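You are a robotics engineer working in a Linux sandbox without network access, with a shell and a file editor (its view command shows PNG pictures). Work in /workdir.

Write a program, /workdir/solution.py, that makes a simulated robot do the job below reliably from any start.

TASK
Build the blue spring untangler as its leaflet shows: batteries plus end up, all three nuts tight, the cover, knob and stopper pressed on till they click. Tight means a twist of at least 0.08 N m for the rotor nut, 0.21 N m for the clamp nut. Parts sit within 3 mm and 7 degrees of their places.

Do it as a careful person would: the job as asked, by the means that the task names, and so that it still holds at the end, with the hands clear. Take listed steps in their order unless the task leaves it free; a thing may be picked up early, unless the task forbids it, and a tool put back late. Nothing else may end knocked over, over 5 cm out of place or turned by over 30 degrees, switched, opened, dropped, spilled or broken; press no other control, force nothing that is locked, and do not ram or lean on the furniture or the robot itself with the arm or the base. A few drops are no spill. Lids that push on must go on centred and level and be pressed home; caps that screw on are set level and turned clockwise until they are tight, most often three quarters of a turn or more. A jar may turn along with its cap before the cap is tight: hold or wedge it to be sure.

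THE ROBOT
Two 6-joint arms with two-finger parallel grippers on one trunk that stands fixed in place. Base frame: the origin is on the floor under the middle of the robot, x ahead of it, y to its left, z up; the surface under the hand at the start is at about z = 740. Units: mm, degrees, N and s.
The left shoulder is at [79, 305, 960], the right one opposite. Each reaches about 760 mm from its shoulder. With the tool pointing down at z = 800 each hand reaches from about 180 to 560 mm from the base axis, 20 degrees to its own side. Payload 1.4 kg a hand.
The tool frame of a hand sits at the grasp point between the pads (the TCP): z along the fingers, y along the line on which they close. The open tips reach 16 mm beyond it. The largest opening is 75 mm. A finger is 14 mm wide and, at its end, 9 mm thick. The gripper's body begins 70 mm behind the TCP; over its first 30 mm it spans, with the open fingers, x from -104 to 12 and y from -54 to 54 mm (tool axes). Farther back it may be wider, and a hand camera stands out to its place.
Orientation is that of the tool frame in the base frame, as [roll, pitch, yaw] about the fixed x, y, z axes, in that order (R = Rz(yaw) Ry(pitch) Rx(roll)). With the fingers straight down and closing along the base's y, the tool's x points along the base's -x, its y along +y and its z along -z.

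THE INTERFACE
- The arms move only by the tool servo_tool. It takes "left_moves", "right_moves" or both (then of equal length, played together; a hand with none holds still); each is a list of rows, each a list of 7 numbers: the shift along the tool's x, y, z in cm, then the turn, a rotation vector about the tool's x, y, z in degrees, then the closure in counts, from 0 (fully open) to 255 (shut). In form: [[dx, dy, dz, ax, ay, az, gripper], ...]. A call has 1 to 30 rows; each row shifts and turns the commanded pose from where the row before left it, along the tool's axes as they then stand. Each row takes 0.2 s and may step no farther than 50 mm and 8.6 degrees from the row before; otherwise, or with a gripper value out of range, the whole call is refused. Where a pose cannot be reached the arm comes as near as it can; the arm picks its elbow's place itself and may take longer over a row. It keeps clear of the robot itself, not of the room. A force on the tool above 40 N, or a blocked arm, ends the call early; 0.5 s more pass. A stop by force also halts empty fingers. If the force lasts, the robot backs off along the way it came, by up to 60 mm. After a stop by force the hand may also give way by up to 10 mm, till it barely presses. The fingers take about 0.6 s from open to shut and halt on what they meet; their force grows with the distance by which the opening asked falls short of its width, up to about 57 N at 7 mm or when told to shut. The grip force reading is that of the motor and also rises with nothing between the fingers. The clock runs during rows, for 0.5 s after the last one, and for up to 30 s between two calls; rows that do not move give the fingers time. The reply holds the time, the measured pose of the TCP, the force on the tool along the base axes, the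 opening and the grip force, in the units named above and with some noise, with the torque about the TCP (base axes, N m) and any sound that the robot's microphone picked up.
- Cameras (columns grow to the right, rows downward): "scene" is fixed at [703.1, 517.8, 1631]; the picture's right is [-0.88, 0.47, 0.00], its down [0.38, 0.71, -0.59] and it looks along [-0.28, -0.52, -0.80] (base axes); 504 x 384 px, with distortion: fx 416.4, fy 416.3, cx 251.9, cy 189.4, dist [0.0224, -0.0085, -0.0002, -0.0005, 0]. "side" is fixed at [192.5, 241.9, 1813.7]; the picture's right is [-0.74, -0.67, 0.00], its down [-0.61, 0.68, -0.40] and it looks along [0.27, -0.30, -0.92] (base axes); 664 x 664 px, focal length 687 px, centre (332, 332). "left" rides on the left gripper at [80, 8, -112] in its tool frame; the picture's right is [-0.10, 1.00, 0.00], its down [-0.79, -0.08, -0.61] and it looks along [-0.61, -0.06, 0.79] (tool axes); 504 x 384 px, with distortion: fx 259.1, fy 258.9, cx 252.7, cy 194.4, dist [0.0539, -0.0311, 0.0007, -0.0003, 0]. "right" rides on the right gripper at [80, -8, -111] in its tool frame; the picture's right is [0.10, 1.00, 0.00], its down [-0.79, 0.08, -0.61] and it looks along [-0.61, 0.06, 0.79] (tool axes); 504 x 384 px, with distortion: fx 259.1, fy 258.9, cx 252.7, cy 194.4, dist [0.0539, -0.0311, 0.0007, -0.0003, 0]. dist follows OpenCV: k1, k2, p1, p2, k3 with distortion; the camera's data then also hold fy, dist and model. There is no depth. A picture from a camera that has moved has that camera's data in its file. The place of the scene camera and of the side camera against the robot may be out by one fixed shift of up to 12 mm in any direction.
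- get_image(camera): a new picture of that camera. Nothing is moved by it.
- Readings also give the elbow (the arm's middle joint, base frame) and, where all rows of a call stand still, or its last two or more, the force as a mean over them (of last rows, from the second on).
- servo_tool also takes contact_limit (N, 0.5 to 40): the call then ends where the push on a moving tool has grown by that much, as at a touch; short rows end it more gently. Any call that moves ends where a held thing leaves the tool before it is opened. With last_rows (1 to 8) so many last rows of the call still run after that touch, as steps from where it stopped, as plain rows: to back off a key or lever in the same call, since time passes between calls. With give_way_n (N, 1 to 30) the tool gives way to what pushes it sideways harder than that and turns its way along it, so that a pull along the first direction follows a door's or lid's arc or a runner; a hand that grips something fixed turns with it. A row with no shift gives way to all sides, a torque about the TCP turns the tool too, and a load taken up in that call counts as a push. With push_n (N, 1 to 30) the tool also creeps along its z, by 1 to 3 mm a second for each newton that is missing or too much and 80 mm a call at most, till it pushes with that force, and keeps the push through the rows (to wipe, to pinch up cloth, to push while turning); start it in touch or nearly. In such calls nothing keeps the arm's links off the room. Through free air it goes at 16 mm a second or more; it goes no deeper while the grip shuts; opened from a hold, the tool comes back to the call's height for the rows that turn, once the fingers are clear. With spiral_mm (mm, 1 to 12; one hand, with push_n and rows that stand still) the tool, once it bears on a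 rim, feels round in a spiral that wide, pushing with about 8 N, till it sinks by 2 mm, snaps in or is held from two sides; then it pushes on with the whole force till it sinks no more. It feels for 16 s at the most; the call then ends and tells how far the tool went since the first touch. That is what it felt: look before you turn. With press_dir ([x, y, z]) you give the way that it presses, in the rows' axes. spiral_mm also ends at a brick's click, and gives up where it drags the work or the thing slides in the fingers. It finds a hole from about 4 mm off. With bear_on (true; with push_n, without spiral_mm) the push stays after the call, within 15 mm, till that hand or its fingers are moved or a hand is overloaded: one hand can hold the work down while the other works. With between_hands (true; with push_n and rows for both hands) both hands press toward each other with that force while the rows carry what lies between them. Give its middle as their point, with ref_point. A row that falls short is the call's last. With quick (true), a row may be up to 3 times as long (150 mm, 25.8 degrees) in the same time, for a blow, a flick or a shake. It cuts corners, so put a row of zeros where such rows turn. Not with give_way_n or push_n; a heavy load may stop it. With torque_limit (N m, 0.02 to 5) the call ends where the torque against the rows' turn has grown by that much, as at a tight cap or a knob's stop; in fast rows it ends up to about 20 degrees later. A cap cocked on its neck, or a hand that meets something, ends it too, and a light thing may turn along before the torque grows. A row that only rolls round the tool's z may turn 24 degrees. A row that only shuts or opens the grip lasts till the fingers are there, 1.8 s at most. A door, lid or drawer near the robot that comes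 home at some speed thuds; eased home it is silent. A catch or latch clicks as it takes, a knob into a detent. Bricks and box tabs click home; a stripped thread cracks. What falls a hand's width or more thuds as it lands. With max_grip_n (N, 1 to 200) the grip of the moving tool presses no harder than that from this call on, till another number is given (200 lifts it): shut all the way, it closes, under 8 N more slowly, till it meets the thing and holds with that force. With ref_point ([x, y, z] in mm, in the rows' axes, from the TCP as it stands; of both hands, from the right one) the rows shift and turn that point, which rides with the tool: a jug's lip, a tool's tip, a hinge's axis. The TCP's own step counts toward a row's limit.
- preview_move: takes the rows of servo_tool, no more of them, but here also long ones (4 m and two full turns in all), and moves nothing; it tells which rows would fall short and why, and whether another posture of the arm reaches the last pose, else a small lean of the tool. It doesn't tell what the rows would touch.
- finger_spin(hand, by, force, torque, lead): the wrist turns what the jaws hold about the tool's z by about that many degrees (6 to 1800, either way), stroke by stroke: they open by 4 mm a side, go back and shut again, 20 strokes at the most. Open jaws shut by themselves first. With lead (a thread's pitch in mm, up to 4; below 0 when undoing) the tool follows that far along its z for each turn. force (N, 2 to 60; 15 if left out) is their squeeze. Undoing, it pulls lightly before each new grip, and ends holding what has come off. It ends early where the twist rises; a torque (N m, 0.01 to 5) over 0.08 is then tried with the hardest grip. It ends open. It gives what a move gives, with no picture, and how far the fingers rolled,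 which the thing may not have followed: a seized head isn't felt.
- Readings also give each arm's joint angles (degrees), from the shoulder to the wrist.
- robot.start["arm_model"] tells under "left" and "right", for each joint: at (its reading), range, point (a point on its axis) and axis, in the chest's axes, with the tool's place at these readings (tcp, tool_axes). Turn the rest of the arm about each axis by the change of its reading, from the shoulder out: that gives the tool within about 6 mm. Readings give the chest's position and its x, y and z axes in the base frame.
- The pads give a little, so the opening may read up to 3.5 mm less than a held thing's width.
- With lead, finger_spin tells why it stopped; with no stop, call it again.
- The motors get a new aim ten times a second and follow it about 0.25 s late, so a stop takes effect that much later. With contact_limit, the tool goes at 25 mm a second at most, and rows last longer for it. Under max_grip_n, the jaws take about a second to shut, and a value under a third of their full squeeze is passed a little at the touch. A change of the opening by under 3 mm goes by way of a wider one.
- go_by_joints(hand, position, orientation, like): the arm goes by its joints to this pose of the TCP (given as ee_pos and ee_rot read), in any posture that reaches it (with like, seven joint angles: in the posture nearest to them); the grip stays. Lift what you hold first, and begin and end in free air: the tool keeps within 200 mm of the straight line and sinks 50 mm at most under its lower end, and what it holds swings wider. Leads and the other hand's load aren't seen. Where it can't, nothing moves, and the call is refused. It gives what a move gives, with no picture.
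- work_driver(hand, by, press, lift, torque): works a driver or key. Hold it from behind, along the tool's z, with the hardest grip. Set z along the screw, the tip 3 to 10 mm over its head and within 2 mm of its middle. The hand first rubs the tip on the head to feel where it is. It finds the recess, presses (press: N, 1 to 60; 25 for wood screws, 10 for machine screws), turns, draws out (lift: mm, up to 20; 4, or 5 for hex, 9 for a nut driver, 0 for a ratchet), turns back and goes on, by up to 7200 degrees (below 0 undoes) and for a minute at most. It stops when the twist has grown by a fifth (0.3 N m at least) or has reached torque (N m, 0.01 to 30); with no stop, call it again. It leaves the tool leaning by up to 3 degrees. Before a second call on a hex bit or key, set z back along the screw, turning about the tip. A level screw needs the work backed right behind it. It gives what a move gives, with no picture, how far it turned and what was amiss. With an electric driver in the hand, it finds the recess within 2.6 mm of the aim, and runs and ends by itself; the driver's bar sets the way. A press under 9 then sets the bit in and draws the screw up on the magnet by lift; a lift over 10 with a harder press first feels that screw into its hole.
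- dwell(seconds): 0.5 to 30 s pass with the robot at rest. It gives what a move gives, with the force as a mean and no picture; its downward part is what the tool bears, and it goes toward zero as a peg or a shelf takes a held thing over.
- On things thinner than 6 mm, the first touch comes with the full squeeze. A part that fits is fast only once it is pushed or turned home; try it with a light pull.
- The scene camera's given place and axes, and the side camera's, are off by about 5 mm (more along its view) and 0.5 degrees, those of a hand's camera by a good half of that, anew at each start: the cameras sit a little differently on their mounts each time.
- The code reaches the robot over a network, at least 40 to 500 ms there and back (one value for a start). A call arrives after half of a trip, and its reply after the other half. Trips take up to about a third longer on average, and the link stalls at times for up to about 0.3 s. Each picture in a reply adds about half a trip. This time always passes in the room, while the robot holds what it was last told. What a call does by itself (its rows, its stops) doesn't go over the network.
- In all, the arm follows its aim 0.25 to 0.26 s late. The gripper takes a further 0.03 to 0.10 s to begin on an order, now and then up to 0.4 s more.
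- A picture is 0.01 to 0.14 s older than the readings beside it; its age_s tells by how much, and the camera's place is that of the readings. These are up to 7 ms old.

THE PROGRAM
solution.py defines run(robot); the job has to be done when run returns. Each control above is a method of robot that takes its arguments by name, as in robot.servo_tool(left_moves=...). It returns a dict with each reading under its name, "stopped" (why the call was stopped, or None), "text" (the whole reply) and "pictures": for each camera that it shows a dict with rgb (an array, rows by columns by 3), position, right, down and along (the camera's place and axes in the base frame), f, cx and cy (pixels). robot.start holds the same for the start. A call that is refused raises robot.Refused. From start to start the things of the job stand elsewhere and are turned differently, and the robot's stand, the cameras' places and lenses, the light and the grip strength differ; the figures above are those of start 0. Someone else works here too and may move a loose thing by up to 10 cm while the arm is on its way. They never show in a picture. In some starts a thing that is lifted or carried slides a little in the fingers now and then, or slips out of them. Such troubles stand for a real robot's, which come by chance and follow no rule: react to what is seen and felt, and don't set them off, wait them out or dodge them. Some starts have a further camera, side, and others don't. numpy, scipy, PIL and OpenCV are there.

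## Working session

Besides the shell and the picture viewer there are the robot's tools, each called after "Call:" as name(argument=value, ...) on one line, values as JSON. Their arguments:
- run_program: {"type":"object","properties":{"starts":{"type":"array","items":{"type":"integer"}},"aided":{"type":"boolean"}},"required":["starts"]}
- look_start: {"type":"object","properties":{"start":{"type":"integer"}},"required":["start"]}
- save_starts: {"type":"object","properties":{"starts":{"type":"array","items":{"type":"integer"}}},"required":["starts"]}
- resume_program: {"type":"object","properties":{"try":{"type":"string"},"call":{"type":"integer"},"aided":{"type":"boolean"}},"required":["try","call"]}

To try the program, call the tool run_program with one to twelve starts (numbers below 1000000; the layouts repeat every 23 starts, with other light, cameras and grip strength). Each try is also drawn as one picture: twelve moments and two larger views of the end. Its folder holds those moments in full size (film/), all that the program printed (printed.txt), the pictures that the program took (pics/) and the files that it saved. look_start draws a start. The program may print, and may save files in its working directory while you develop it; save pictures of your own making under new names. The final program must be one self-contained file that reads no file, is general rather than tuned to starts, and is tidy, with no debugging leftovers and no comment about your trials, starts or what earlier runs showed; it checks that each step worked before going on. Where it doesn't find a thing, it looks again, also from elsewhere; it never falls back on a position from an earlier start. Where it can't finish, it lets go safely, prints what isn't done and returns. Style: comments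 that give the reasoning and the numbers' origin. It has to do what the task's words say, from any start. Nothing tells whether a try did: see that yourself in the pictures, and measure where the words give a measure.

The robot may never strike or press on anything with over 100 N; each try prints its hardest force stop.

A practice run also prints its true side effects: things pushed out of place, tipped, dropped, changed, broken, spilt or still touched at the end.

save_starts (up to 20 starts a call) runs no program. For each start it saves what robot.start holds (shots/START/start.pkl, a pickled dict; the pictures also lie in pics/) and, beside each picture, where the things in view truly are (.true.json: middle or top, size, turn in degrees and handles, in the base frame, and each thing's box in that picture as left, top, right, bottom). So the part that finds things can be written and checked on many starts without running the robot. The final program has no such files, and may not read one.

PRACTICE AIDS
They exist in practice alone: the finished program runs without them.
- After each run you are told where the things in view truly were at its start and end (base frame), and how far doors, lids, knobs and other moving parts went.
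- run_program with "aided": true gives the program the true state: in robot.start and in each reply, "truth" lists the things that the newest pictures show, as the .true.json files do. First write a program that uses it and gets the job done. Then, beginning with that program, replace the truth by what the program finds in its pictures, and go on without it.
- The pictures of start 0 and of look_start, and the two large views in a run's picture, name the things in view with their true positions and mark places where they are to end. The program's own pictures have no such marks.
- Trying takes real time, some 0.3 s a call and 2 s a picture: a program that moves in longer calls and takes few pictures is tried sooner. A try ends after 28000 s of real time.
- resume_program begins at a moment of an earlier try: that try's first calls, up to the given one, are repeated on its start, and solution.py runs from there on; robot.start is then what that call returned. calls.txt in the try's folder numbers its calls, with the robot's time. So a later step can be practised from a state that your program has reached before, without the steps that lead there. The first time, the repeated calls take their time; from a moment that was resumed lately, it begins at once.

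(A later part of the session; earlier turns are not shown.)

```bash
cd /workdir; cat src/6_workshop.py
```

```text
# ---------------------------------------------------------------- looking and getting about

MARGIN = 30.0  # kept in free air, where an arm trails its aim and sags by up to a centimetre


def union(meshes):
    return sum(meshes[1:], meshes[0])


class Workshop(Bench):
    """The bench with the two arms: pictures that correct the belief, and ways through the air.

    focus is the part that the belief follows; holder is the arm that has it, if any. fallen lists the kinds of
    which one has been dropped: only such a part is ever taken to lie upside down. aimed is the tool pose at
    which a hand was last sent to work.
    """

    LEVEL = pose([[0, 0, 1], [1, 0, 0], [0, 1, 0]], 0)  # a hand's camera hangs upside down

    def __init__(self, robot):
        belief = Belief('base', 'part', *[(hand, what) for hand in ('left', 'right') for what in ('offsets', 'mount', 'play')])
        super().__init__(belief, [Arm(robot, belief, hand, self.listen) for hand in ('left', 'right')])
        self.robot, self.focus, self.holder, self.offset, self.aimed = robot, None, None, np.eye(4), None
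        self.surveyed, self.base_seen, self.in_sight, self.fallen = False, False, False, []

    def listen(self, reply, near):
        """A snap is the nearest part that could click doing so; a pop is the nearest that had clicked coming loose."""
        for sound in re.findall('snap|pop', str(reply.get('heard'))):
            steps = [step for step in self.steps if step.click and step.home == (sound == 'pop')]
            if sound == 'snap':
                steps = [step for step in steps if step.part or self.focus and self.focus.kind is step.kind]
            if steps:
                min(steps, key=lambda step: norm(self.world(step.seat)[:3, 3] - near)).home = sound == 'snap'

    def other(self, arm):
        return self.arms[arm is self.arms[0]]

    def attend(self, part, mm, degrees):
        """Follow a part that rests somewhere, known this well along and about the base's axes."""
        middle = shift(*part.middle())
        self.focus, self.holder, self.offset = part, None, inv(middle) @ part.T
        turns = part.kind.fold or lean(part.T) % 170 > 10
        self.belief.reset('part', middle, spread(mm, degrees * np.array([1, 1, 1 if turns else 0.01])))

    def anchor(self, q=None):
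        return (self.holder.tool(q) if self.holder else self.belief['base']) @ self.belief['part'] @ self.offset

    def placed(self):
        """The pose of the part in focus in the base's frame, brought up to date."""
        self.focus.T = inv(self.belief.base()) @ self.anchor().T
        return self.focus.T

    def built(self):
        return union([BASE] + [part.kind.mesh.at(part.T) for part in self.parts if part.fitted and part is not self.focus])

    def loose(self, *without):
        if self.focus:
            self.placed()
        return [part.kind.mesh.at(self.world(part.T)) for part in self.parts
                if part not in without and (not part.fitted or part is self.focus)]

    def observe(self, view, mesh, anchor, others, least=0.5):
        """Fit a mesh, whose pose anchor() estimates, among the other meshes; learn from the fit if it is good.

        It is good if the share least of its edge points lie on edges; where few are in sight, three quarters must.
        """
        def predict():
            return view.arm.camera(view.q).inv() @ anchor()

        expected, scene = predict().T, Scene(union(others).at(inv(view.arm.camera(view.q).T)))
        doubt = self.belief.doubt(predict()) + spread(0.25, 0.15)
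        corners = mesh.V[::1 + len(mesh.V) // 12]
        moved = [view.pixel(move(expected @ twist(x), corners)) for x in np.vstack([np.zeros(6), np.linalg.cholesky(doubt).T])]
        pixels = np.median(norm(norm(np.array(moved[1:]) - moved[0]).T))
        starts = [expected]
        if pixels > 4:
            reach = int(min(3 * pixels, 80))
            starts += [best_shift(view, mesh, Rz(roll) @ expected, reach, scene) for roll in ((-4, 0, 4) if pixels > 12 else (0,))]
        sigmas = (4, 3, 2, 1.5, 1, 0.7) if pixels > 4 else (3, 2, 1.2, 0.7) if pixels > 1.8 else (2, 1.4, 1, 0.7)
        step = 3.0 if len(mesh.V) > 600 else 2.0
        fit = max((Fit(view, mesh, expected, doubt, scene, start, sigmas, step) for start in starts), key=lambda fit: fit.proof)
        fit.good = fit.count >= 12 and fit.share >= max(least, 0.75 * (fit.count < 20))
        if fit.good:
            self.belief.learn(predict, fit, doubt)
            view.T = view.arm.camera(view.q).T
        return fit

    def second_guess(self, name, doubt, observe):
        """Fit again with this much more doubt about a thing that may have slid; the doubt stays only if the fit is good."""
        known = self.belief.P.copy()
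        self.belief.blur(name, doubt)
        fit = observe()
        self.belief.P = self.belief.P if fit.good else known
        return fit

    def see_base(self, view):
        """Where the base does not fit, it may have slid; that is believed only if it then fits much better."""
        def observe(least):
            return self.observe(view, self.built(), lambda: self.belief['base'], others, least)

        before, others = self.belief.base(), self.loose() + [arm.mesh() for arm in self.arms]
        fit = observe(0.45 if self.surveyed else 0.5)
        if self.surveyed and not fit.good and fit.count > 200:
            fit = self.second_guess('base', spread((6, 6, 0), (0, 0, 3)), lambda: observe(max(fit.share + 0.12, 0.5)))
        if self.surveyed:
            self.rebase(before)
        return fit

    def see_focus(self, view, least=0.55):
        others = self.loose(self.focus) + [self.built().at(self.belief.base())] + [arm.mesh() for arm in self.arms]
        fit = self.observe(view, self.focus.kind.mesh, self.anchor, others, least)
        self.placed()
        return fit

    def see_fingers(self, view):
        arm = view.arm
        return self.observe(view, fingers(arm.width), arm.tool, [PALM.at(arm.tool().T)])

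    def look(self, arm, least=0.55):
        """A picture of the part in focus; whether that was where it should be, or had only slid in the fingers.

        Among the leaflet's print, two thirds of a small part's edges can be found by chance; a slide must do better.
        """
        view = arm.view()
        self.base_seen = self.see_base(view).good
        fit = self.see_focus(view, least)
        self.in_sight = fit.count >= 20
        if self.holder and self.in_sight and fit.share < 0.65:
            return self.second_guess('part', spread((5, 0.2, 5), (0.5, 6, 0.5)),
                                     lambda: self.see_focus(view, max(fit.share + 0.2, 0.69))).good or fit.good
        return fit.good

    def cargo(self, arm, q):
        """Points of the arm at the reading q, with what it holds."""
        if arm is not self.holder:
            return arm.points(q)
        return np.vstack([arm.points(q), move(self.anchor(q).T, self.focus.kind.points[::4])])

    def clearance(self, arm, *postures):
        """A function of the arm's reading: its distance from the room, and from the other arm in those postures.

        The other arm counts 35 mm larger, since the robot keeps a distance of its own. While a part is missing,
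        it might stand anywhere.
        """
        floor = TABLE + max((kind.height for kind in self.missing()), default=0)
        room = cKDTree(self.obstacles(self.focus if self.holder else None))
        mates = [cKDTree(self.cargo(self.other(arm), q)) for q in postures if np.isfinite(q).all()]

        def gap(q):
            P = self.cargo(arm, q)
            return min([P[:, 2].min() - floor, room.query(P, distance_upper_bound=70)[0].min()]
                       + [mate.query(P, distance_upper_bound=105)[0].min() - 35 for mate in mates])

        return gap

    def way_up(self, arm, q, margin=MARGIN):
        """Readings from q straight up until the hand is that far from all things, or else to where it is farthest."""
        gap, T = self.clearance(arm), arm.tool(q).T
        way, gaps = [q], [gap(q)]
        for higher in arm.joints(np.array([up(z) @ T for z in range(10, 200, 10)])):
            if gaps[-1] >= margin or np.isinf(arm.strain(higher)):
                break
            way.append(higher)
            gaps.append(gap(higher))
        return way[:1 + np.argmax(gaps + 0.3 * np.arange(len(gaps)))]

    def route(self, arm, start, goal, margin, tries=0):
        """Postures through which to go, as low as keeps the margin, and the share of the margin that they keep.

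        Where an end has less room than that, the way need only gain room as it leaves it. If no plain way
        will do, the corners of the best are shaken at random, so many times.
        """
        def raised(q, level):
            while forward(arm.side, q)[2, 3] < level and q[1] > -40:
                q = np.minimum(q + [0, -2, 0, 2, 0, 0], np.maximum(arm.allowed(HIGHEST) - 2, q))
            return q

        def better(best, via):
            corners, kept = [start, *via, goal], 1
            way = [np.linspace(a, b, 2 + int((np.abs(b - a) / [1.5, 1.5, 2.5, 4, 4, 8]).max()))[1:] for a, b in zip(corners, corners[1:])]
            for q in rng.permutation(np.vstack(way)):
                kept = min(kept, gap(q) / min(margin, *(at_ends + 2 * np.maximum(np.abs(q - ends).max(1) - 2.5, 0))))
                if kept <= best[0]:
                    return best
            return kept, via

        gap, ends, best = self.clearance(arm, self.other(arm).q), np.array([start, goal]), (-np.inf, [])
        at_ends, rng = np.array([np.clip(gap(q), 3, margin) * 0.9 for q in ends]), np.random.default_rng(0)
        tucked = [np.array([q[0], -5, 105, 55, q[4] / 2, q[5]]) for q in ends]
        for middle in ([], tucked):
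            for level in (0, 830, 880, 930, 980, 1040):
                best = best if best[0] >= 1 else better(best, [raised(start, level), *middle, raised(goal, level)])
        for _ in range(tries):
            if best[0] < 0.9:
                via = best[1] + rng.normal(0, 9, (len(best[1]), 6)) * (rng.random((len(best[1]), 1)) < 0.5)
                best = better(best, list(via)) if np.isfinite(arm.strain(via)).all() else best
        return best[0], [q for before, q in zip([start] + best[1], best[1]) if min(norm(q - before), norm(q - goal)) > 0.1]

    def travel(self, arm, goal, then=None, margin=MARGIN, within=None):
        """Go to the reading goal, first straight up out of any tight place, and with a pause at each corner.

        The other arm makes room if it is in the way, there or at the reading then.
        """
        if not np.isfinite(goal).all():
            raise Setback('out of reach')
        mate, out = self.other(arm), self.way_up(arm, arm.q, margin)
        near = cKDTree(mate.points())
        crowded = min(near.query(self.cargo(arm, q))[0].min() for q in (goal, goal if then is None else then)) < 60
        kept, via = (0, []) if crowded else self.route(arm, out[-1], goal, margin)
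        if kept < 0.9:
            if mate is not self.holder:
                self.park(mate)
            kept, via = self.route(arm, out[-1], goal, margin, 300)
        if kept < 0.6:
            self.aimed = arm.tool(goal if then is None else then).T
            raise Setback('no free way')
        way = arm.shaken([q + arm.sag for q in out], [0] + [1.4] * len(out))[1:]
        way += [q for corner in out[1:][-1:] + via for q in (corner, corner)]
        pace = 0.75 if arm is self.holder else 1.0
        if within:
            arm.settle(goal, within, way, pace)
        else:
            arm.send(way + [goal, goal], pace)

    def come_over(self, arm, T, height=RISE):
        """Go to at least this height over the tool pose T, and higher until there is room all round; returns how high."""
        if not np.isfinite(arm.joints(up(height) @ T)).all():
            raise Setback('out of reach')
        self.aimed, way = T, self.way_up(arm, arm.joints(up(height) @ T))
        self.travel(arm, way[-1], arm.joints(T), within=4)
        return height + 10 * (len(way) - 1)

    def withdraw(self, arm):
        """Straight up, until there is room all round, or as far as the arm reaches."""
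        way = arm.joints(np.array([up(z) @ arm.tool().T for z in np.linspace(0, RISE, 9)]))
        way = [arm.q] + list(way[np.isfinite(way).all(1)][1:])
        way += self.way_up(arm, way[-1])[1:]
        arm.settle(way[-1], 5, arm.shaken(way[1:], [1.4] * (len(way) - 2)))

    @staticmethod
    def parking(arm):
        return np.array([45 * arm.side, -10, 100, 60, 0, 0])

    def park(self, arm):
        goal = self.parking(arm)
        if np.abs(arm.q - goal).max() > 5:
            out = self.way_up(arm, arm.q)
            via = out[-1:] + self.route(arm, out[-1], goal, MARGIN, 300)[1]
            arm.send(arm.shaken(out, [1.4] * len(out))[1:] + [q for corner in via for q in (corner, corner)] + [goal])

    def vantage(self, arm, points, elevations, distances, unlike=(), postures=(), margin=MARGIN, worst=np.inf):
        """The cost and the reading of the best place from which to see the points (world).

        It should look along none of the directions unlike, and keep clear of the other arm in those postures.
        The points are put 22 degrees off the camera's axis, in the middle of what the fingers leave free.
        """
        target = points.mean(0)
        azimuth, elevation, distance, roll = (x.ravel() for x in np.meshgrid(
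            bearing(target - shoulder(arm.side)) + np.arange(-120, 121, 15), elevations, distances, (-45, -20, 0, 20, 45)))
        sight = Rz(azimuth) @ Ry(elevation)
        cameras = sight @ self.LEVEL @ Rz(roll) @ Rx(-22)
        cameras[:, :3, 3] = target - distance[:, None] * sight[:, :3, 0]
        tools = cameras @ inv(arm.lens)
        q = arm.joints(tools)
        cost = arm.strain(q) + (distance / 120) ** 2 + np.abs(elevation - elevations[0]) / 15 + self.wariness(tools)
        cost += np.nan_to_num(np.abs(q - arm.q)).sum(1) / 200
        for direction in unlike:
            cost += 5 * (sight[:, :3, 0] @ unit(direction)) ** 4
        for x in postures:
            cost[cKDTree(self.cargo(self.other(arm), x)).query(tools[:, :3, 3])[0] < margin + 50] = np.inf
        gap, best = self.clearance(arm, *postures), (worst, None)
        things = union([self.built().at(self.belief.base())] + self.loose(self.focus) + [self.other(arm).mesh(x) for x in postures[:1]])
        for k in np.argsort(cost)[:250]:
            if cost[k] >= best[0]:
                break
            room = gap(q[k])
            if room >= margin:
                P = move(inv(cameras[k]), points)
                hidden = np.mean((1 - Scene(things.at(inv(cameras[k]))).cast(P)[1]) * P[:, 2] > 3)
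                total = cost[k] + 8 * hidden + max(1 - (room - margin) / 15, 0)
                best = (total, q[k]) if total < best[0] else best
        return best

    def spot_base(self, picture):
        """The base's pose from a fixed camera, or None: the largest patches of its blue, then the shape's edges."""
        view, fits = View(picture), []
        hue, saturation, _ = cv2.split(cv2.cvtColor(view.rgb, cv2.COLOR_RGB2HSV))
        blue = cv2.morphologyEx(((hue > 95) & (hue < 112) & (saturation > 70)).astype(np.uint8), cv2.MORPH_OPEN, np.ones((5, 5)))
        _, _, stats, centres = cv2.connectedComponentsWithStats(blue)
        mesh = self.built()
        for k in 1 + np.argsort(-stats[1:, 4])[:2]:
            for yaw in (0, -10, 10, -20, 20, -30, 30):
                middle = view.on_plane(centres[k], TABLE + 30)[0]
                T = inv(view.T) @ shift(*middle[:2], TABLE) @ Rz(yaw) @ shift(33, -28, 0)
                fits.append(Fit(view, mesh, T, spread((30, 30, 5), (0.5, 0.5, 8)), None,
                                best_shift(view, mesh, T, 12), (2, 1.2, 1, 0.7), 2.0))
        fit = max(fits, key=lambda fit: fit.proof, default=None)
        if fit and fit.share > 0.52:
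            T = view.T @ fit.T
            return shift(*T[:2, 3], TABLE) @ Rz(bearing(T[:, 0]))
        return None

    def find_base(self):
        """To within 15 mm, which is how well the fixed cameras' places are known; if need be with the arms drawn back."""
        pictures = self.robot.start['pictures']
        T = self.spot_base(pictures['scene'])
        for arm in self.arms if T is None else ():
            arm.send([np.array([arm.q[0], -10, 100, 60, 0, 0]), self.parking(arm)])
        for camera in ('scene', 'side'):
            if T is None and camera in pictures:
                T = self.spot_base(self.robot.get_image(camera=camera)['pictures'][camera])
        if T is None:
            raise Hopeless('the base is not to be seen')
        self.belief.reset('base', T, spread((15, 15, 0), (0, 0, 2)))

    def calibrate(self, arm, prepare):
        """Pictures of the base from several sides, and of the fingers at several openings, tell the arm's errors.

        Until the first of them the hand may be 40 mm off, so it keeps well away.
        """
        points, sights, good = move(self.belief.base(), BASE.points(40)), [], []
        for opening, elevations in zip((75, 20, 48, 75, 30, 75, 60), ((55,), (35,), (60,), (40,)) * 2):
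            margin = MARGIN if good else 65
            arm.opening = opening
            q = self.vantage(arm, points, elevations + (45,), (270, 330, 400), sights, margin=margin)[1]
            self.travel(arm, q, margin=margin)
            view = arm.view()
            self.see_fingers(view)
            good += [prepare(view)] if self.see_base(view).good else []
            sights.append(points.mean(0) - view.T[:3, 3])
            if len(good) == 4:
                return good[1:]
        raise Setback(f'the {arm.hand} camera does not make out the base')
```

```bash
cd /workdir; sed -n 200,470p runs/022_start173/log.txt | cut -c1-220
```

```text
 128   363s      l base ok  sh 0.70 pr 0.63 n 374 d 523 dx [ 0.3  0.6 -0.   0.1 -0.2 -0.1] sd [3.1 1.3 2.  0.3 0.3 0.3]
 129   369s    travel left  [25.5 56.2 46.6 43.4  5.4 75. ] miss 4.7
 130   369s      prove speed knob 0.45 [ 54.2 317.5  -4.4] lean 3.5 yaw -7.6 | err [132.  116.5  -4.8] true tilt 0 yaw 91
 131   372s    travel left  [32.8 53.6 59.7 38.  -8.9 20.8] miss 4.4
 132   372s      prove speed knob 0.45 [ 55.1 321.4  -2.4] lean 6.0 yaw 8.6 | err [133.3 119.1  -2.8] true tilt 0 yaw 91
 134   381s     park right 
 135   384s    travel left  [ 9.5 38.  80.  38.3 15.7 38.2] miss 2.4
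 136   384s      l base ok  sh 0.59 pr 0.53 n 370 d 210 dx [-2.4  0.1 -0.   0.  -0.3 -0.2] sd [1.3 1.7 1.1 0.3 0.3 0.3]
 136   384s      prove speed knob 0.45 [ 55.1 321.4  -2.4] lean 6.0 yaw 8.6 | err [133.  119.1  -2.8] true tilt 0 yaw 91
 136   384s      prove speed knob 0.49 [ 55.2 320.4  -2.3] lean 3.2 yaw -12.4 | err [132.2 118.5  -2.7] true tilt 0 yaw 91
 136   384s      prove speed knob 0.46 [ 55.  318.8  -3.5] lean 2.7 yaw -7.0 | err [132.5 117.6  -3.9] true tilt 0 yaw 91
 136   384s      prove speed knob 0.56 [-79.2 200.   16.8] lean 81.0 yaw -112.0 | err [-2.9 -9.9  9.1] true tilt 0 yaw 91
 137   389s    travel left  [ 21.6  25.8 112.5  13.2  -1.5   5.3] miss 2.1
 138   389s      l base ok  sh 0.65 pr 0.58 n 537 d 288 dx [ 1.3  2.1 -1.9  0.3  0.   0.3] sd [1.5 1.9 1.2 0.3 0.3 0.3]
 139   392s    travel left  [ 23.1  27.  110.7  15.   -9.   -9. ] miss 2.2
 140   392s      l base ok  sh 0.75 pr 0.66 n 679 d 311 dx [ 0.9 -0.2 -0.5 -0.3  0.2  0.3] sd [1.1 1.6 1.1 0.2 0.2 0.3]
 141   396s    travel left  [ 28.5  52.   43.6  50.7  -8.2 -64. ] miss 3.4
 142   396s      l base ok  sh 0.59 pr 0.52 n 152 d 481 dx [ 0.   1.7 -1.3  0.2 -0.1 -0.1] sd [2.5 1.5 1.9 0.3 0.3 0.3]
 142   396s      prove speed knob 0.58 [ 60.4 316.8  -3.8] lean 30.8 yaw 1.9 | err [133.9 116.9  -5.4] true tilt 0 yaw 91
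 142   396s  plan speed knob speed knob speed knob left cost 8 -22/46>-37/46 open 42/42 tcp [ 0.9 -0.3 23. ] final False cpu 160
 142   396s    aside left cost 8 -22/46>-37/46 open 42/42 tcp [ 0.9 -0.3 23. ] [-178.4  289.6    6.5]
 142   396s  shift_aside speed knob 
 142   396s   take speed knob 
 144   411s       settle calls 2 miss 0.6 sag [ 0. -1.  0. -0. -0.  1.]
 144   411s    travel left   [ 34.6  65.3  52.3  32.  -35.9 -41.3] miss 0.6
 145   411s      l base ok  sh 0.76 pr 0.70 n 55 d 387 dx [ 1.3  0.5  0.5 -0.1  0.1  0.2] sd [1.7 1.3 1.8 0.3 0.3 0.3]
 145   411s      l part BAD sh 0.32 pr 0.33 n 77 d 174 dx [ 8.1 -4.  -2.5  0.2 -0.1 -0.5] sd [2.5 2.6 1.6 1.1 0.7 1.8] -> [ 60.4 316.8  -3.8] lean 30.8 yaw 1.9 | err [134.1 116.9  -5.4] true tilt 0 yaw 91
 145   411s    SETBACK the speed knob is not where it was
 145   411s  recover
 147   416s   park left 
 148   417s   park right 
 149   417s   search  
 150   422s    travel left  [30.2 50.3 59.9 49.5  3.  89.3] miss 5.0
 151   422s      prove speed knob 0.46 [ 54.1 318.1  -0.2] lean 4.9 yaw 3.9 | err [132.5 116.1  -0.6] true tilt 0 yaw 91
 152   428s    travel left  [ 18.2  49.8  59.6  52.4 -10.9 -93.6] miss 3.9
 153   428s      l base ok  sh 0.57 pr 0.51 n 260 d 394 dx [-0.1 -0.4  1.9 -0.3 -0.1 -0.4] sd [1.7 2.1 1.4 0.3 0.3 0.3]
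 154   430s    travel left  [ 32.9  44.9  79.3  31.  -25.9 -94.2] miss 5.2
 155   430s      l base ok  sh 0.70 pr 0.65 n 107 d 447 dx [ 1.   0.6  0.6 -0.1 -0.   0. ] sd [1.7 2.  1.6 0.3 0.3 0.3]
 156   437s    travel left  [26.6 53.4 52.  40.9  5.4 75.1] miss 4.0
 157   437s      prove speed knob 0.49 [ 54.5 321.5  -7.4] lean 9.9 yaw 5.5 | err [132.9 118.6  -7.8] true tilt 0 yaw 91
 157   437s      prove speed knob 0.62 [ 54.5 321.8  -6.9] lean 25.0 yaw -0.4 | err [132.1 116.7  -8.1] true tilt 0 yaw 91
 157   437s  inspect speed knob
 158   441s   travel left  [30.1 49.  73.1 33.7  6.3 88.4] miss 6.0
 160   446s   travel left  [ 31.8  63.   54.9  29.2 -21.9 -21.8] miss 2.7
 161   446s     prove speed knob 0.47 [ 51.2 319.9  -3.9] lean 2.4 yaw 7.3 | err [129.5 118.2  -4.3] true tilt 0 yaw 91
 161   446s   search  
 161   446s      prove speed knob 0.47 [ 51.2 319.9  -3.9] lean 2.4 yaw 7.3 | err [129.5 118.2  -4.3] true tilt 0 yaw 91
 162   450s    travel left  [ 37.   48.3  58.2  65.6 -14.2 -87.7] miss 5.8
 163   450s      l base ok  sh 0.65 pr 0.57 n 180 d 501 dx [-0.9  0.4 -0.8  0.   0.1 -0.1] sd [2.5 1.9 1.9 0.3 0.3 0.3]
 163   450s      prove speed knob 0.51 [ 61.2 317.7  -3.5] lean 2.1 yaw 5.9 | err [138.9 116.3  -3.8] true tilt 0 yaw 91
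 164   456s    travel left  [25.5 57.  45.2 43.9  5.2 74.8] miss 3.8
 165   456s      prove speed knob 0.49 [ 56.1 319.7  -0.8] lean 1.7 yaw 13.5 | err [134.  118.1  -1.1] true tilt 0 yaw 91
 166   463s    travel left  [ 25.9  54.2  57.   50.4 -10.6 -92.7] miss 3.7
 167   463s      l base ok  sh 0.79 pr 0.72 n 76 d 434 dx [ 0.3  0.3  0.6 -0.1  0.1  0. ] sd [2.3 2.1 1.7 0.3 0.3 0.3]
 167   463s      prove speed knob 0.47 [ 53.3 320.4  -4.4] lean 34.9 yaw -174.6 | err [135.6 116.4  -6.3] true tilt 0 yaw 91
 168   470s    travel left  [21.6 58.3 49.6 54.3 24.  85.8] miss 2.6
 169   470s      prove speed knob 0.48 [ 54.2 318.9  -5.4] lean 2.0 yaw 5.1 | err [132.2 117.2  -5.7] true tilt 0 yaw 91
 169   470s      prove speed knob 0.50 [ 60.2 316.6  -3.2] lean 3.2 yaw 7.0 | err [137.8 115.2  -3.6] true tilt 0 yaw 91
 169   470s      prove speed knob 0.47 [ 52.6 321.   -3.5] lean 35.2 yaw -176.1 | err [134.9 117.   -5.5] true tilt 0 yaw 91
 169   470s      prove speed knob 0.49 [ 55.5 319.6  -1.9] lean 1.5 yaw 13.3 | err [133.5 118.   -2.3] true tilt 0 yaw 91
 170   478s    travel left  [ 28.5  50.6  45.9  49.9  -8.5 -64.4] miss 6.4
 171   478s      l base ok  sh 0.58 pr 0.50 n 236 d 472 dx [ 1.5  1.1  0.   0.1 -0.4 -0.1] sd [3.  1.5 1.8 0.3 0.3 0.3]
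 171   478s      prove speed knob 0.53 [ 59.3 318.1  -8.6] lean 12.9 yaw 12.2 | err [135.5 117.   -9.2] true tilt 0 yaw 91
 172   487s    travel right  [30.8 48.8 59.7 45.6  4.8 79.6] miss 6.7
 173   487s      r base ok  sh 0.57 pr 0.53 n 63 d 465 dx [-2.1 -0.3 -0.7 -0.1  0.1  0.2] sd [2.6 1.6 1.9 0.3 0.3 0.3]
 173   487s      prove speed knob 0.44 [ -41.6 -330.     0.1] lean 8.3 yaw 0.1 | err [  37.6 -530.7   -0.3] true tilt 0 yaw 91
 174   494s     park right 
 175   502s    travel left  [-51.1  48.   59.6  58.7  -7.4  19.9] miss 4.5
 177   511s    travel left  [23.5 47.  53.8 45.6  6.7 76.9] miss 4.4
 178   511s      prove speed knob 0.48 [ 60.3 319.   -2.8] lean 2.2 yaw 6.8 | err [138.1 117.7  -3.2] true tilt 0 yaw 91
 179   516s    travel left  [  7.    2.6 129.3  41.7 -21.2  10.3] miss 2.2
 180   516s      l base ok  sh 0.78 pr 0.72 n 263 d 403 dx [-1.5 -3.3 -1.3 -0.4  0.3 -0.1] sd [1.8 2.1 1.4 0.3 0.3 0.3]
 181   522s    travel right  [ 23.2  42.6  62.   47.3 -19.1 -70. ] miss 5.7
 183   528s    travel left  [ 8.  47.3 62.5 39.8 16.3 92.5] miss 4.7
 184   528s      l base ok  sh 0.80 pr 0.68 n 340 d 242 dx [ 0.1  0.4  1.2 -0.1  0.4  0.3] sd [1.3 1.8 1.1 0.3 0.3 0.3]
 185   533s    travel left  [ 58.2  37.7  80.6  68.3 -21.5 -25.7] miss 2.3
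 186   533s      l base ok  sh 0.71 pr 0.63 n 410 d 529 dx [-1.6 -1.4 -1.1  0.   0.4  0. ] sd [2.8 2.3 2.1 0.3 0.3 0.3]
 186   533s      prove speed knob 0.51 [ 61.2 318.8  -3.2] lean 1.4 yaw 5.9 | err [139.7 116.7  -3.5] true tilt 0 yaw 91
 187   543s    travel left  [-10.3  47.8  63.1  45.7  15.5  37.9] miss 2.7
 188   543s      l base ok  sh 0.70 pr 0.60 n 761 d 221 dx [-0.9 -1.7 -0.  -0.1 -0.1  0.2] sd [1.3 1.2 0.9 0.3 0.3 0.3]
 189   548s    travel left  [ 28.6  51.2  44.8  50.5  -8.5 -64.3] miss 1.6
 190   548s      l base ok  sh 0.64 pr 0.55 n 166 d 482 dx [-0.2  1.  -0.6  0.1 -0.  -0.1] sd [3.  1.3 1.8 0.3 0.3 0.3]
 190   548s      prove speed knob 0.55 [ 61.  314.   -5.8] lean 27.8 yaw 5.1 | err [135.6 113.9  -7.2] true tilt 0 yaw 91
 190   548s  plan speed knob speed knob speed knob left cost 12 -11/48>124/48 open 42/42 tcp [-3.8  1.4 26. ] final False cpu 214
 190   548s    aside left cost 12 -11/48>124/48 open 42/42 tcp [-3.8  1.4 26. ] [-231.9  342.     2.8]
 190   548s  shift_aside speed knob 
 190   548s   take speed knob 
 192   566s       settle calls 2 miss 0.9 sag [-0. -1.  1. -1.  1.  0.]
 192   566s    travel left   [ 33.   57.3  70.7  11.9 -27.9 -28.1] miss 0.9
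 193   566s      l part ok  sh 0.57 pr 0.54 n 76 d 173 dx [10.3 -4.4  2.9 -0.  -0.2 -0.6] sd [2.9 2.8 1.3 0.7 0.6 2. ] -> [ 65.1 318.3  -7.8] lean 12.8 yaw 12.0 | err [141.5 116.7  -8.4] true tilt 0 yaw 91
 194   569s      settle calls 1 miss 1.0 sag [-0. -0. -1.  0.  1. -0.]
 195   569s      l part ok  sh 0.50 pr 0.42 n 80 d 154 dx [0.2 0.7 2.9 0.  0.1 0. ] sd [1.3 1.8 1.  0.7 0.6 1.9] -> [ 64.3 318.7  -7.2] lean 12.8 yaw 12.0 | err [140.7 117.1  -7.8] true tilt 0 yaw 91
 197   574s      settle calls 2 miss 1.0 sag [ 0. -1. -2.  2.  1. -0.]
 198   574s      l part BAD sh 0.38 pr 0.32 n 79 d 150 dx [ 0.1 -0.6  1.6  0.  -0.1  0.3] sd [1.  0.9 0.8 0.7 0.6 1.9] -> [ 64.3 318.7  -7.2] lean 12.8 yaw 12.0 | err [140.7 117.1  -7.8] true tilt 0 yaw 91
 198   574s    SETBACK the speed knob is not where it was
 198   574s  recover
 200   580s   park left 
 202   585s   park right 
 203   585s   search  
 204   590s    travel left  [30.5 50.4 59.6 49.6  3.  89.3] miss 5.4
 205   590s      prove speed knob 0.63 [ 53.7 317.   -0.7] lean 17.5 yaw -1.2 | err [130.9 112.8  -1.5] true tilt 0 yaw 91
 206   597s    travel left  [ 25.6  52.5  60.2  48.8 -10.6 -92.7] miss 6.0
 207   597s      l base ok  sh 0.77 pr 0.70 n 93 d 440 dx [-0.5 -0.8  0.9 -0.2  0.  -0.1] sd [2.  2.1 1.7 0.3 0.3 0.3]
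 207   597s      prove speed knob 0.57 [ 61.  312.   -9.7] lean 19.0 yaw 2.0 | err [137.  111.8 -10.5] true tilt 0 yaw 91
 208   603s    travel left  [26.2 54.6 49.7 41.8  5.4 74.8] miss 3.2
 209   603s      prove speed knob 0.48 [ 53.  319.2  -3. ] lean 1.6 yaw -2.9 | err [131.6 117.5  -3.4] true tilt 0 yaw 91
 210   607s    travel left  [ 19.9  25.8 101.9  22.6  -0.2  35.8] miss 4.5
 211   607s      l base ok  sh 0.70 pr 0.61 n 309 d 250 dx [-0.5 -0.9 -0.8  0.  -0.1 -0.2] sd [1.7 1.9 1.2 0.3 0.3 0.3]
 211   607s      prove speed knob 0.62 [ 55.1 323.2  -8.1] lean 28.4 yaw 0.2 | err [132.7 117.3  -9.5] true tilt 0 yaw 91
 211   607s      prove speed knob 0.46 [ 53.  319.2  -3. ] lean 1.6 yaw -2.9 | err [131.6 117.5  -3.4] true tilt 0 yaw 91
 211   607s      prove speed knob 0.44 [ 61.  312.   -9.7] lean 19.0 yaw 2.0 | err [137.  111.7 -10.5] true tilt 0 yaw 91
 211   607s  inspect speed knob
 212   614s   travel left  [ 24.6  51.6  67.6  36.8  -8.  -76.1] miss 2.1
 213   614s     l base ok  sh 0.70 pr 0.62 n 177 d 407 dx [-0.   2.   0.4 -0.2  0.1 -0. ] sd [2.4 1.1 1.7 0.3 0.3 0.3]
 214   619s   travel left  [23.7 60.7 59.8 26.1 19.6 33.6] miss 3.9
 215   619s   search  
 216   624s    travel left  [ 17.1  47.6  59.9  64.6  12.7 100.5] miss 6.4
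 217   624s      l base ok  sh 0.83 pr 0.76 n 115 d 233 dx [-1.9 -2.3  0.1 -0.2  0.1  0.2] sd [1.7 1.7 1.3 0.3 0.3 0.3]
 217   624s      prove speed knob 0.46 [ 58.  324.2  -3.8] lean 3.6 yaw 1.8 | err [136.1 121.8  -4.1] true tilt 0 yaw 91
 218   627s    travel left  [23.5 46.2 55.2 45.1  6.6 76.9] miss 7.5
 219   627s      prove speed knob 0.49 [ 55.7 321.2  -3.5] lean 1.5 yaw -5.0 | err [134.  119.1  -3.8] true tilt 0 yaw 91
 220   634s    travel left  [ 26.   54.3  56.8  50.5 -10.6 -92.8] miss 6.5
 221   634s      l base ok  sh 0.74 pr 0.69 n 107 d 442 dx [-0.5  1.5  0.4 -0.1  0.1 -0. ] sd [2.2 2.  1.7 0.3 0.3 0.3]
 221   634s      prove speed knob 0.48 [ 61.3 312.4  -6.1] lean 32.5 yaw 2.5 | err [135.7 113.   -7.8] true tilt 0 yaw 91
 222   636s    travel left  [ 33.1  45.4  78.2  31.4 -25.6 -94.2] miss 2.5
 223   636s      l base ok  sh 0.73 pr 0.66 n 95 d 449 dx [ 0.4  0.5  0.4 -0.1 -0.  -0. ] sd [1.6 1.8 1.5 0.2 0.3 0.3]
 223   636s      prove speed knob 0.45 [ 58.  324.2  -3.8] lean 3.6 yaw 1.8 | err [136.2 121.9  -4.1] true tilt 0 yaw 91
 223   636s      prove speed knob 0.47 [ 55.7 321.2  -3.5] lean 1.5 yaw -5.0 | err [134.1 119.2  -3.8] true tilt 0 yaw 91
 223   636s      prove speed knob 0.47 [ 61.3 312.4  -6.1] lean 32.5 yaw 2.5 | err [135.7 113.1  -7.8] true tilt 0 yaw 91
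 224   644s    travel left  [23.8 46.1 55.4 44.9  6.7 77. ] miss 4.2
 225   644s      prove speed knob 0.45 [ 56.4 320.8  -3.6] lean 5.5 yaw 9.2 | err [134.5 118.2  -4. ] true tilt 0 yaw 91
 226   652s    travel right  [30.9 48.4 60.4 45.3  4.8 79.6] miss 6.0
 227   652s      r base ok  sh 0.57 pr 0.53 n 68 d 464 dx [-1.4 -0.3 -0.5 -0.1  0.1  0.1] sd [2.6 1.6 1.8 0.3 0.3 0.3]
 227   652s      prove speed knob 0.48 [ -32.7 -337.8   13.1] lean 92.8 yaw -81.9 | err [  41.3 -532.2    3.7] true tilt 0 yaw 91
 228   656s    travel left  [ 47.2  38.1  76.2  57.8 -14.3 -11.5] miss 5.2
 229   656s      l base ok  sh 0.46 pr 0.39 n 167 d 461 dx [-0.7 -0.7 -1.1 -0.1  0.4  0.2] sd [2.7 2.3 1.9 0.3 0.3 0.3]
 230   660s    travel left  [ -5.4  20.6 105.9  55.9  20.8  26.3] miss 1.5
 231   660s      l base ok  sh 0.67 pr 0.59 n 475 d 346 dx [-1.7 -1.  -1.2  0.   0.2 -0.1] sd [1.1 1.9 1.4 0.3 0.3 0.3]
 232   667s     park right 
 233   671s    travel left  [-52.1  44.1  66.6  54.7  -3.5  35. ] miss 5.3
 235   679s    travel left  [ 28.6  49.3  48.1  49.   -8.5 -64.6] miss 3.4
 236   679s      l base ok  sh 0.69 pr 0.57 n 222 d 481 dx [-0.7  1.  -0.4  0.1 -0.1 -0.1] sd [2.7 1.3 2.1 0.3 0.3 0.3]
 236   679s      prove speed knob 0.50 [ 63.2 313.8 -10.6] lean 23.7 yaw 4.7 | err [138.4 113.  -11.7] true tilt 0 yaw 91
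 236   679s  plan speed knob speed knob speed knob left cost 17 -34/48>116/48 open 44/42 tcp [ 1.7 -1.  26. ] final False cpu 256
 236   679s    aside left cost 17 -34/48>116/48 open 44/42 tcp [ 1.7 -1.  26. ] [-185.1  296.7    6.8]
 236   679s  shift_aside speed knob 
 236   679s   take speed knob 
 238   696s       settle calls 2 miss 1.5 sag [-1. -2.  4. -3.  1.  2.]
 238   696s    travel left   [ 35.3  68.3  46.3  38.1 -40.8 -49.1] miss 1.5
 239   696s      l base ok  sh 0.71 pr 0.64 n 176 d 396 dx [-0.9  2.5  1.9 -0.3  0.1  0.1] sd [1.7 1.4 1.8 0.3 0.3 0.3]
 239   696s      l part BAD sh 0.27 pr 0.26 n 85 d 166 dx [-2.3  1.9  0.6 -0.1  0.1  0.1] sd [2.4 2.5 1.6 1.  0.8 1.7] -> [ 61.3 312.4  -6.1] lean 32.5 yaw 2.5 | err [135.9 112.9  -7.8] true tilt 0 yaw 91
 239   696s    SETBACK the speed knob is not where it was
 239   696s  recover
 241   701s   park left 
 242   702s   park right 
 243   702s   search  
 244   706s    travel left  [30.9 49.6 61.1 49.   2.9 89.2] miss 3.1
 245   706s      prove speed knob 0.59 [ 54.2 315.5  -0.6] lean 13.2 yaw -2.6 | err [131.6 111.9  -1.2] true tilt 0 yaw 91
 246   713s    travel left  [ 25.6  52.6  60.1  49.  -10.7 -92.8] miss 4.5
 247   713s      l base ok  sh 0.73 pr 0.66 n 97 d 439 dx [-0.3 -0.9  1.  -0.2 -0.1 -0.2] sd [2.  2.  1.7 0.3 0.3 0.3]
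 247   713s      prove speed knob 0.59 [ 59.6 312.5  -5.1] lean 25.8 yaw 4.5 | err [135.3 113.   -6.3] true tilt 0 yaw 91
 248   719s    travel left  [19.6 55.1 48.  46.6 16.7 92.2] miss 2.4
 249   719s      prove speed knob 0.55 [ 59.3 313.1  -8.4] lean 19.5 yaw 3.8 | err [135.4 112.7  -9.3] true tilt 0 yaw 91
 250   723s    travel left  [13.1 27.9 96.7 28.3  7.6 21.8] miss 3.7
 251   723s      l base ok  sh 0.69 pr 0.60 n 586 d 252 dx [ 0.1 -0.8 -0.6  0.1  0.  -0.1] sd [2.2 1.5 1.1 0.3 0.3 0.3]
 251   723s      prove speed knob 0.55 [ 59.3 313.1  -8.4] lean 19.5 yaw 3.8 | err [135.5 112.6  -9.3] true tilt 0 yaw 91
 251   723s      prove speed knob 0.62 [ 56.7 320.5  -6.2] lean 24.6 yaw -3.4 | err [133.8 115.2  -7.3] true tilt 0 yaw 91
 251   723s      prove speed knob 0.48 [ 58.9 315.9  -4.5] lean 17.5 yaw -0.5 | err [135.2 115.   -5.2] true tilt 0 yaw 91
 251   723s      prove speed knob 0.53 [ 59.6 312.5  -5.1] lean 25.8 yaw 4.5 | err [135.3 112.9  -6.3] true tilt 0 yaw 91
 251   723s  inspect speed knob
 252   730s   travel left  [30.  49.2 72.4 34.2  6.2 88.3] miss 2.5
 254   737s   travel left  [ 36.7  56.9  59.1  42.8 -35.6 -73.6] miss 2.8
 255   737s     l base ok  sh 0.66 pr 0.60 n 546 d 444 dx [-0.6  1.1  0.5 -0.1  0.2  0.1] sd [2.3 1.5 2.1 0.3 0.3 0.3]
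 255   737s     prove speed knob 0.43 [ 57.7 314.4  -1.1] lean 2.3 yaw 6.1 | err [136.  112.6  -1.5] true tilt 0 yaw 91
 255   737s  plan speed knob speed knob speed knob NONE final False cpu 280
 255   737s    aside NONE None
 255   737s  shift_aside speed knob 
 255   737s   SETBACK no grip on the speed knob
 255   737s  recover
 257   753s   park left 
 258   754s   park right 
 259   754s  inspect speed knob
 260   760s   travel left  [ 22.   55.1  61.4  38.5  -0.3 -59.8] miss 2.4
 261   760s     l base ok  sh 0.71 pr 0.59 n 342 d 384 dx [-0.4  1.5 -0.1  0.4  0.3  0.2] sd [2.  1.1 1.6 0.3 0.3 0.3]
 262   767s   travel left  [18.3 54.4 65.3 38.9 33.5 85.9] miss 2.2
 263   767s     prove speed knob 0.45 [ 53.6 321.8  -2.3] lean 3.3 yaw 7.8 | err [132.6 119.3  -2.7] true tilt 0 yaw 91
 263   767s   search  
 263   767s      prove speed knob 0.45 [ 53.6 321.8  -2.3] lean 3.3 yaw 7.8 | err [132.6 119.3  -2.7] true tilt 0 yaw 91
 264   774s    travel left  [ 44.6  49.9  59.5  53.8 -26.2 -75.3] miss 6.3
 265   774s      l base ok  sh 0.71 pr 0.64 n 383 d 522 dx [-0.2  0.8 -0.4  0.1  0.1  0. ] sd [3.1 1.2 2.  0.3 0.3 0.3]
 266   780s    travel left  [25.6 57.6 43.9 44.7  5.1 74.8] miss 2.7
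 268   786s    travel left  [ 26.2  53.9  57.5  50.2 -10.7 -92.8] miss 3.9
 269   786s      l base ok  sh 0.79 pr 0.71 n 75 d 434 dx [-0.1  0.8 -0.1  0.   0.1 -0. ] sd [2.3 1.9 1.7 0.3 0.3 0.3]
 269   786s      prove speed knob 0.49 [ 62.7 313.7  -7. ] lean 27.6 yaw 10.3 | err [137.6 113.1  -8.3] true tilt 0 yaw 91
 270   791s    travel left  [30.5 50.2 66.1 34.1 -0.2 35.9] miss 7.3
 271   791s      prove speed knob 0.44 [ 53.6 321.8  -2.3] lean 3.3 yaw 7.8 | err [132.6 119.4  -2.7] true tilt 0 yaw 91
 271   791s      prove speed knob 0.48 [ 62.7 313.7  -7. ] lean 27.6 yaw 10.3 | err [137.6 113.1  -8.3] true tilt 0 yaw 91
 272   797s    travel left  [23.5 47.1 53.4 45.8  6.6 76.8] miss 6.3
 273   797s      prove speed knob 0.46 [ 54.7 319.1  -2.7] lean 7.8 yaw -7.1 | err [132.6 116.2  -3.2] true tilt 0 yaw 91
 274   804s    travel right  [30.7 48.4 60.4 45.3  4.8 79.6] miss 4.5
 275   804s      r base ok  sh 0.57 pr 0.53 n 63 d 465 dx [-0.8 -0.3 -0.5 -0.1  0.   0.1] sd [2.5 1.5 1.8 0.3 0.3 0.3]
 275   804s      prove speed knob 0.46 [ -41.  -330.1    0.2] lean 8.2 yaw -2.8 | err [  38.7 -531.5   -0.3] true tilt 0 yaw 91
 276   809s    travel left  [ 26.6  10.8 114.8  41.7  -5.  -10.1] miss 1.0
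 277   809s      l base ok  sh 0.79 pr 0.72 n 588 d 410 dx [-0.2  1.6 -2.   0.2  0.4  0.2] sd [2.4 2.1 1.5 0.3 0.3 0.3]
 278   817s     park right 
 279   822s    travel left  [-49.   30.5  93.4  36.1  -4.3  71.1] miss 6.9
 280   822s      l base ok  sh 0.85 pr 0.78 n 27 d 513 dx [-1.4 -0.7 -3.2 -0.3  0.2  0.1] sd [2.4 2.1 2.1 0.3 0.3 0.3]
 281   830s    travel left  [ 28.6  50.4  46.2  50.2  -8.4 -64.4] miss 4.0
 282   830s      l base ok  sh 0.69 pr 0.60 n 216 d 481 dx [ 0.5  1.2 -0.6  0.1 -0.2 -0. ] sd [2.6 1.6 2.  0.3 0.3 0.3]
 282   830s      prove speed knob 0.55 [ 64.3 312.8 -12.9] lean 18.5 yaw 3.2 | err [140.3 112.  -13.7] true tilt 0 yaw 91
 282   830s  plan speed knob speed knob speed knob left cost 17 -25/38>125/38 open 48/42 tcp [ 1.7 -1.  27. ] final False cpu 315
 282   830s    aside left cost 17 -25/38>125/38 open 48/42 tcp [ 1.7 -1.  27. ] [-233.5  343.6    5.9]
 282   830s  shift_aside speed knob 
 282   830s   take speed knob 
 284   845s       settle calls 2 miss 3.8 sag [-0.  1. -6.  3.  1.  1.]
 284   845s    travel left   [ 30.8  63.8  52.5  32.2 -21.1 -29.8] miss 3.8
 285   845s      l part BAD sh 0.42 pr 0.40 n 72 d 182 dx [ 7.7  0.1 -1.4  0.2 -0.2  0.2] sd [2.8 2.8 1.5 1.  0.7 1.8] -> [ 62.7 313.7  -7. ] lean 27.6 yaw 10.3 | err [137.4 113.3  -8.3] true tilt 0 yaw 91
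 285   845s    SETBACK the speed knob is not where it was
 285   845s  recover
 287   850s   park left 
 288   850s   park right 
 289   850s   search  
 290   855s    travel left  [30.4 49.1 61.9 48.6  2.9 89.2] miss 5.4
 291   855s      prove speed knob 0.51 [ 54.6 319.4  -0.1] lean 21.6 yaw 0.8 | err [132.1 114.5  -1.1] true tilt 0 yaw 91
 292   862s    travel left  [ 18.6  52.2  55.2  54.4 -11.  -93.8] miss 5.2
 293   862s      l base ok  sh 0.65 pr 0.58 n 242 d 402 dx [ 0.1 -1.2  1.8 -0.4  0.1 -0.3] sd [1.7 2.4 1.4 0.3 0.3 0.3]
 294   864s    travel left  [ 32.8  44.6  79.6  31.  -25.9 -94.3] miss 5.2
 295   864s      l base ok  sh 0.76 pr 0.70 n 112 d 443 dx [ 0.7  0.5  0.4 -0.1 -0.1 -0. ] sd [1.6 1.7 1.6 0.3 0.3 0.3]
 296   870s    travel left  [27.1 52.9 52.7 40.5  5.3 74.9] miss 2.8
 297   870s      prove speed knob 0.58 [ 55.5 323.8 -11.1] lean 21.1 yaw 1.1 | err [133.6 118.9 -12. ] true tilt 0 yaw 91
 297   870s      prove speed knob 0.61 [ 54.7 322.7  -7.8] lean 26.6 yaw -3.7 | err [132.9 116.9  -9.1] true tilt 0 yaw 91
 297   870s  inspect speed knob
 298   874s   travel left  [30.2 49.2 72.9 33.7  6.2 88.3] miss 7.4
 300   880s   travel left  [ 36.9  57.   59.3  42.5 -35.6 -73.6] miss 2.9
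 301   880s     l base ok  sh 0.69 pr 0.62 n 544 d 446 dx [-0.8  1.2  1.2 -0.3  0.2 -0. ] sd [2.3 1.5 2.2 0.3 0.3 0.3]
 301   880s   search  
 302   887s    travel left  [25.5 55.  49.  42.   5.3 75. ] miss 7.0
 304   890s    travel left  [ 8.2 48.9 62.  52.2 24.4 87.5] miss 4.1
 305   890s      l base ok  sh 0.62 pr 0.56 n 339 d 181 dx [-0.3 -3.9  3.6  0.3 -0.4  0.1] sd [1.2 2.1 1.1 0.3 0.3 0.3]
 305   890s      prove speed knob 0.78 [-76.7 198.    7.3] lean 6.3 yaw 6.0 | err [ 1.1 -3.   6.9] true tilt 0 yaw 91
 305   890s      prove spacer 0.86 [ 54.  316.9   0.2] lean 0.4 yaw -0.2 | err [-1.7  0.3  0.2] true tilt 0 yaw 166
 305   890s  plan speed knob speed knob speed knob left cost 1 95/10>28/15 open 42/42 tcp [ 0.  0. 21.] final True cpu 333
 305   890s  take speed knob 
 307   901s      settle calls 2 miss 1.5 sag [-1. -1.  2. -1.  1.  1.]
 307   901s   travel left   [23.5 38.7 89.7 45.6  7.5 73.2] miss 1.5
 308   901s     l base ok  sh 0.97 pr 0.92 n 105 d 211 dx [ 0.1  0.5  0.  -0.  -0.   0.2] sd [1.3 2.2 1.3 0.3 0.3 0.3]
 308   901s     l part ok  sh 0.63 pr 0.61 n 67 d 192 dx [-3.5 -0.9 -1.7 -0.   0.1  0. ] sd [2.6 2.5 1.1 0.6 0.6 0.2] -> [-79.6 196.4   6.8] lean 6.3 yaw 6.0 | err [-1.8 -4.7  6.3] true tilt 0 yaw 91
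 309   905s     settle calls 1 miss 0.6 sag [-0. -2.  1. -0. -0.  1.]
 310   905s     l base ok  sh 0.81 pr 0.72 n 198 d 189 dx [-1.2 -0.3 -2.5  0.5 -0.   0. ] sd [1.  1.7 1.3 0.3 0.3 0.3]
 310   905s     l part ok  sh 0.67 pr 0.64 n 75 d 166 dx [-0.1  0.5 -1.6 -0.2  0.1  0. ] sd [0.6 0.7 0.7 0.5 0.5 0.1] -> [-79.2 197.    6.1] lean 6.3 yaw 6.1 | err [-1.4 -4.2  5.7] true tilt 0 yaw 91
 313   913s     settle calls 3 miss 1.2 sag [ 0. -2. -1.  1. -0.  1.]
 314   913s     l base ok  sh 0.78 pr 0.69 n 261 d 174 dx [-1.8 -0.8  0.9  0.9 -0.   0.1] sd [0.9 2.5 1.  0.2 0.3 0.3]
 314   913s     l part BAD sh 0.38 pr 0.36 n 81 d 151 dx [ 0.2 -0.1 -1.2 -0.1 -0.1  0. ] sd [0.5 0.6 0.6 0.5 0.5 0.1] -> [-78.8 196.7   5.9] lean 6.4 yaw 6.1 | err [-0.8 -4.6  5.5] true tilt 0 yaw 91
 314   913s   SETBACK the speed knob is not where it was
 314   913s  recover
 316   918s   park left 
 317   919s   park right 
 318   919s   search  
 319   924s    travel left  [21.5 29.1 89.7 47.9 -1.   5.5] miss 3.5
 320   924s      l base ok  sh 0.67 pr 0.59 n 676 d 344 dx [ 0.2 -1.3 -1.6  0.  -0.   0.1] sd [1.3 1.6 1.3 0.3 0.3 0.3]
 320   924s      prove speed knob 0.83 [-79.  201.4   0.1] lean 1.1 yaw 1.2 | err [-0.3 -1.  -0.2] true tilt 0 yaw 91
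 320   924s  inspect speed knob
 321   931s   travel left  [ 21.5  43.   84.5  48.3 -19.4 -67.9] miss 3.2
 322   931s     l base ok  sh 0.65 pr 0.56 n 501 d 349 dx [ 0.6 -1.7 -0.4 -0.1  0.1  0.1] sd [1.2 1.  1.2 0.3 0.3 0.3]
 323   937s   travel left  [ 22.4  24.6 123.9  -6.8  -1.5   5.7] miss 4.2
 324   937s     l base ok  sh 0.74 pr 0.64 n 534 d 275 dx [ 2.2  3.  -2.4  0.3  0.3  0.4] sd [1.4 1.1 1.3 0.3 0.3 0.3]
 324   937s     prove speed knob 0.90 [-78.3 201.1   0.1] lean 1.0 yaw -2.4 | err [ 0.1 -0.9 -0.3] true tilt 0 yaw 91
 324   937s  plan speed knob speed knob speed knob left cost 1 6/15>28/15 open 42/42 tcp [ 0.  0. 21.] final True cpu 349
 324   937s  take speed knob 
 326   945s      settle calls 2 miss 1.9 sag [-1. -1. -0.  1.  0.  1.]
 326   945s   travel left   [ 21.5  39.9  91.1  35.4  -3.8 -12.7] miss 1.9
```

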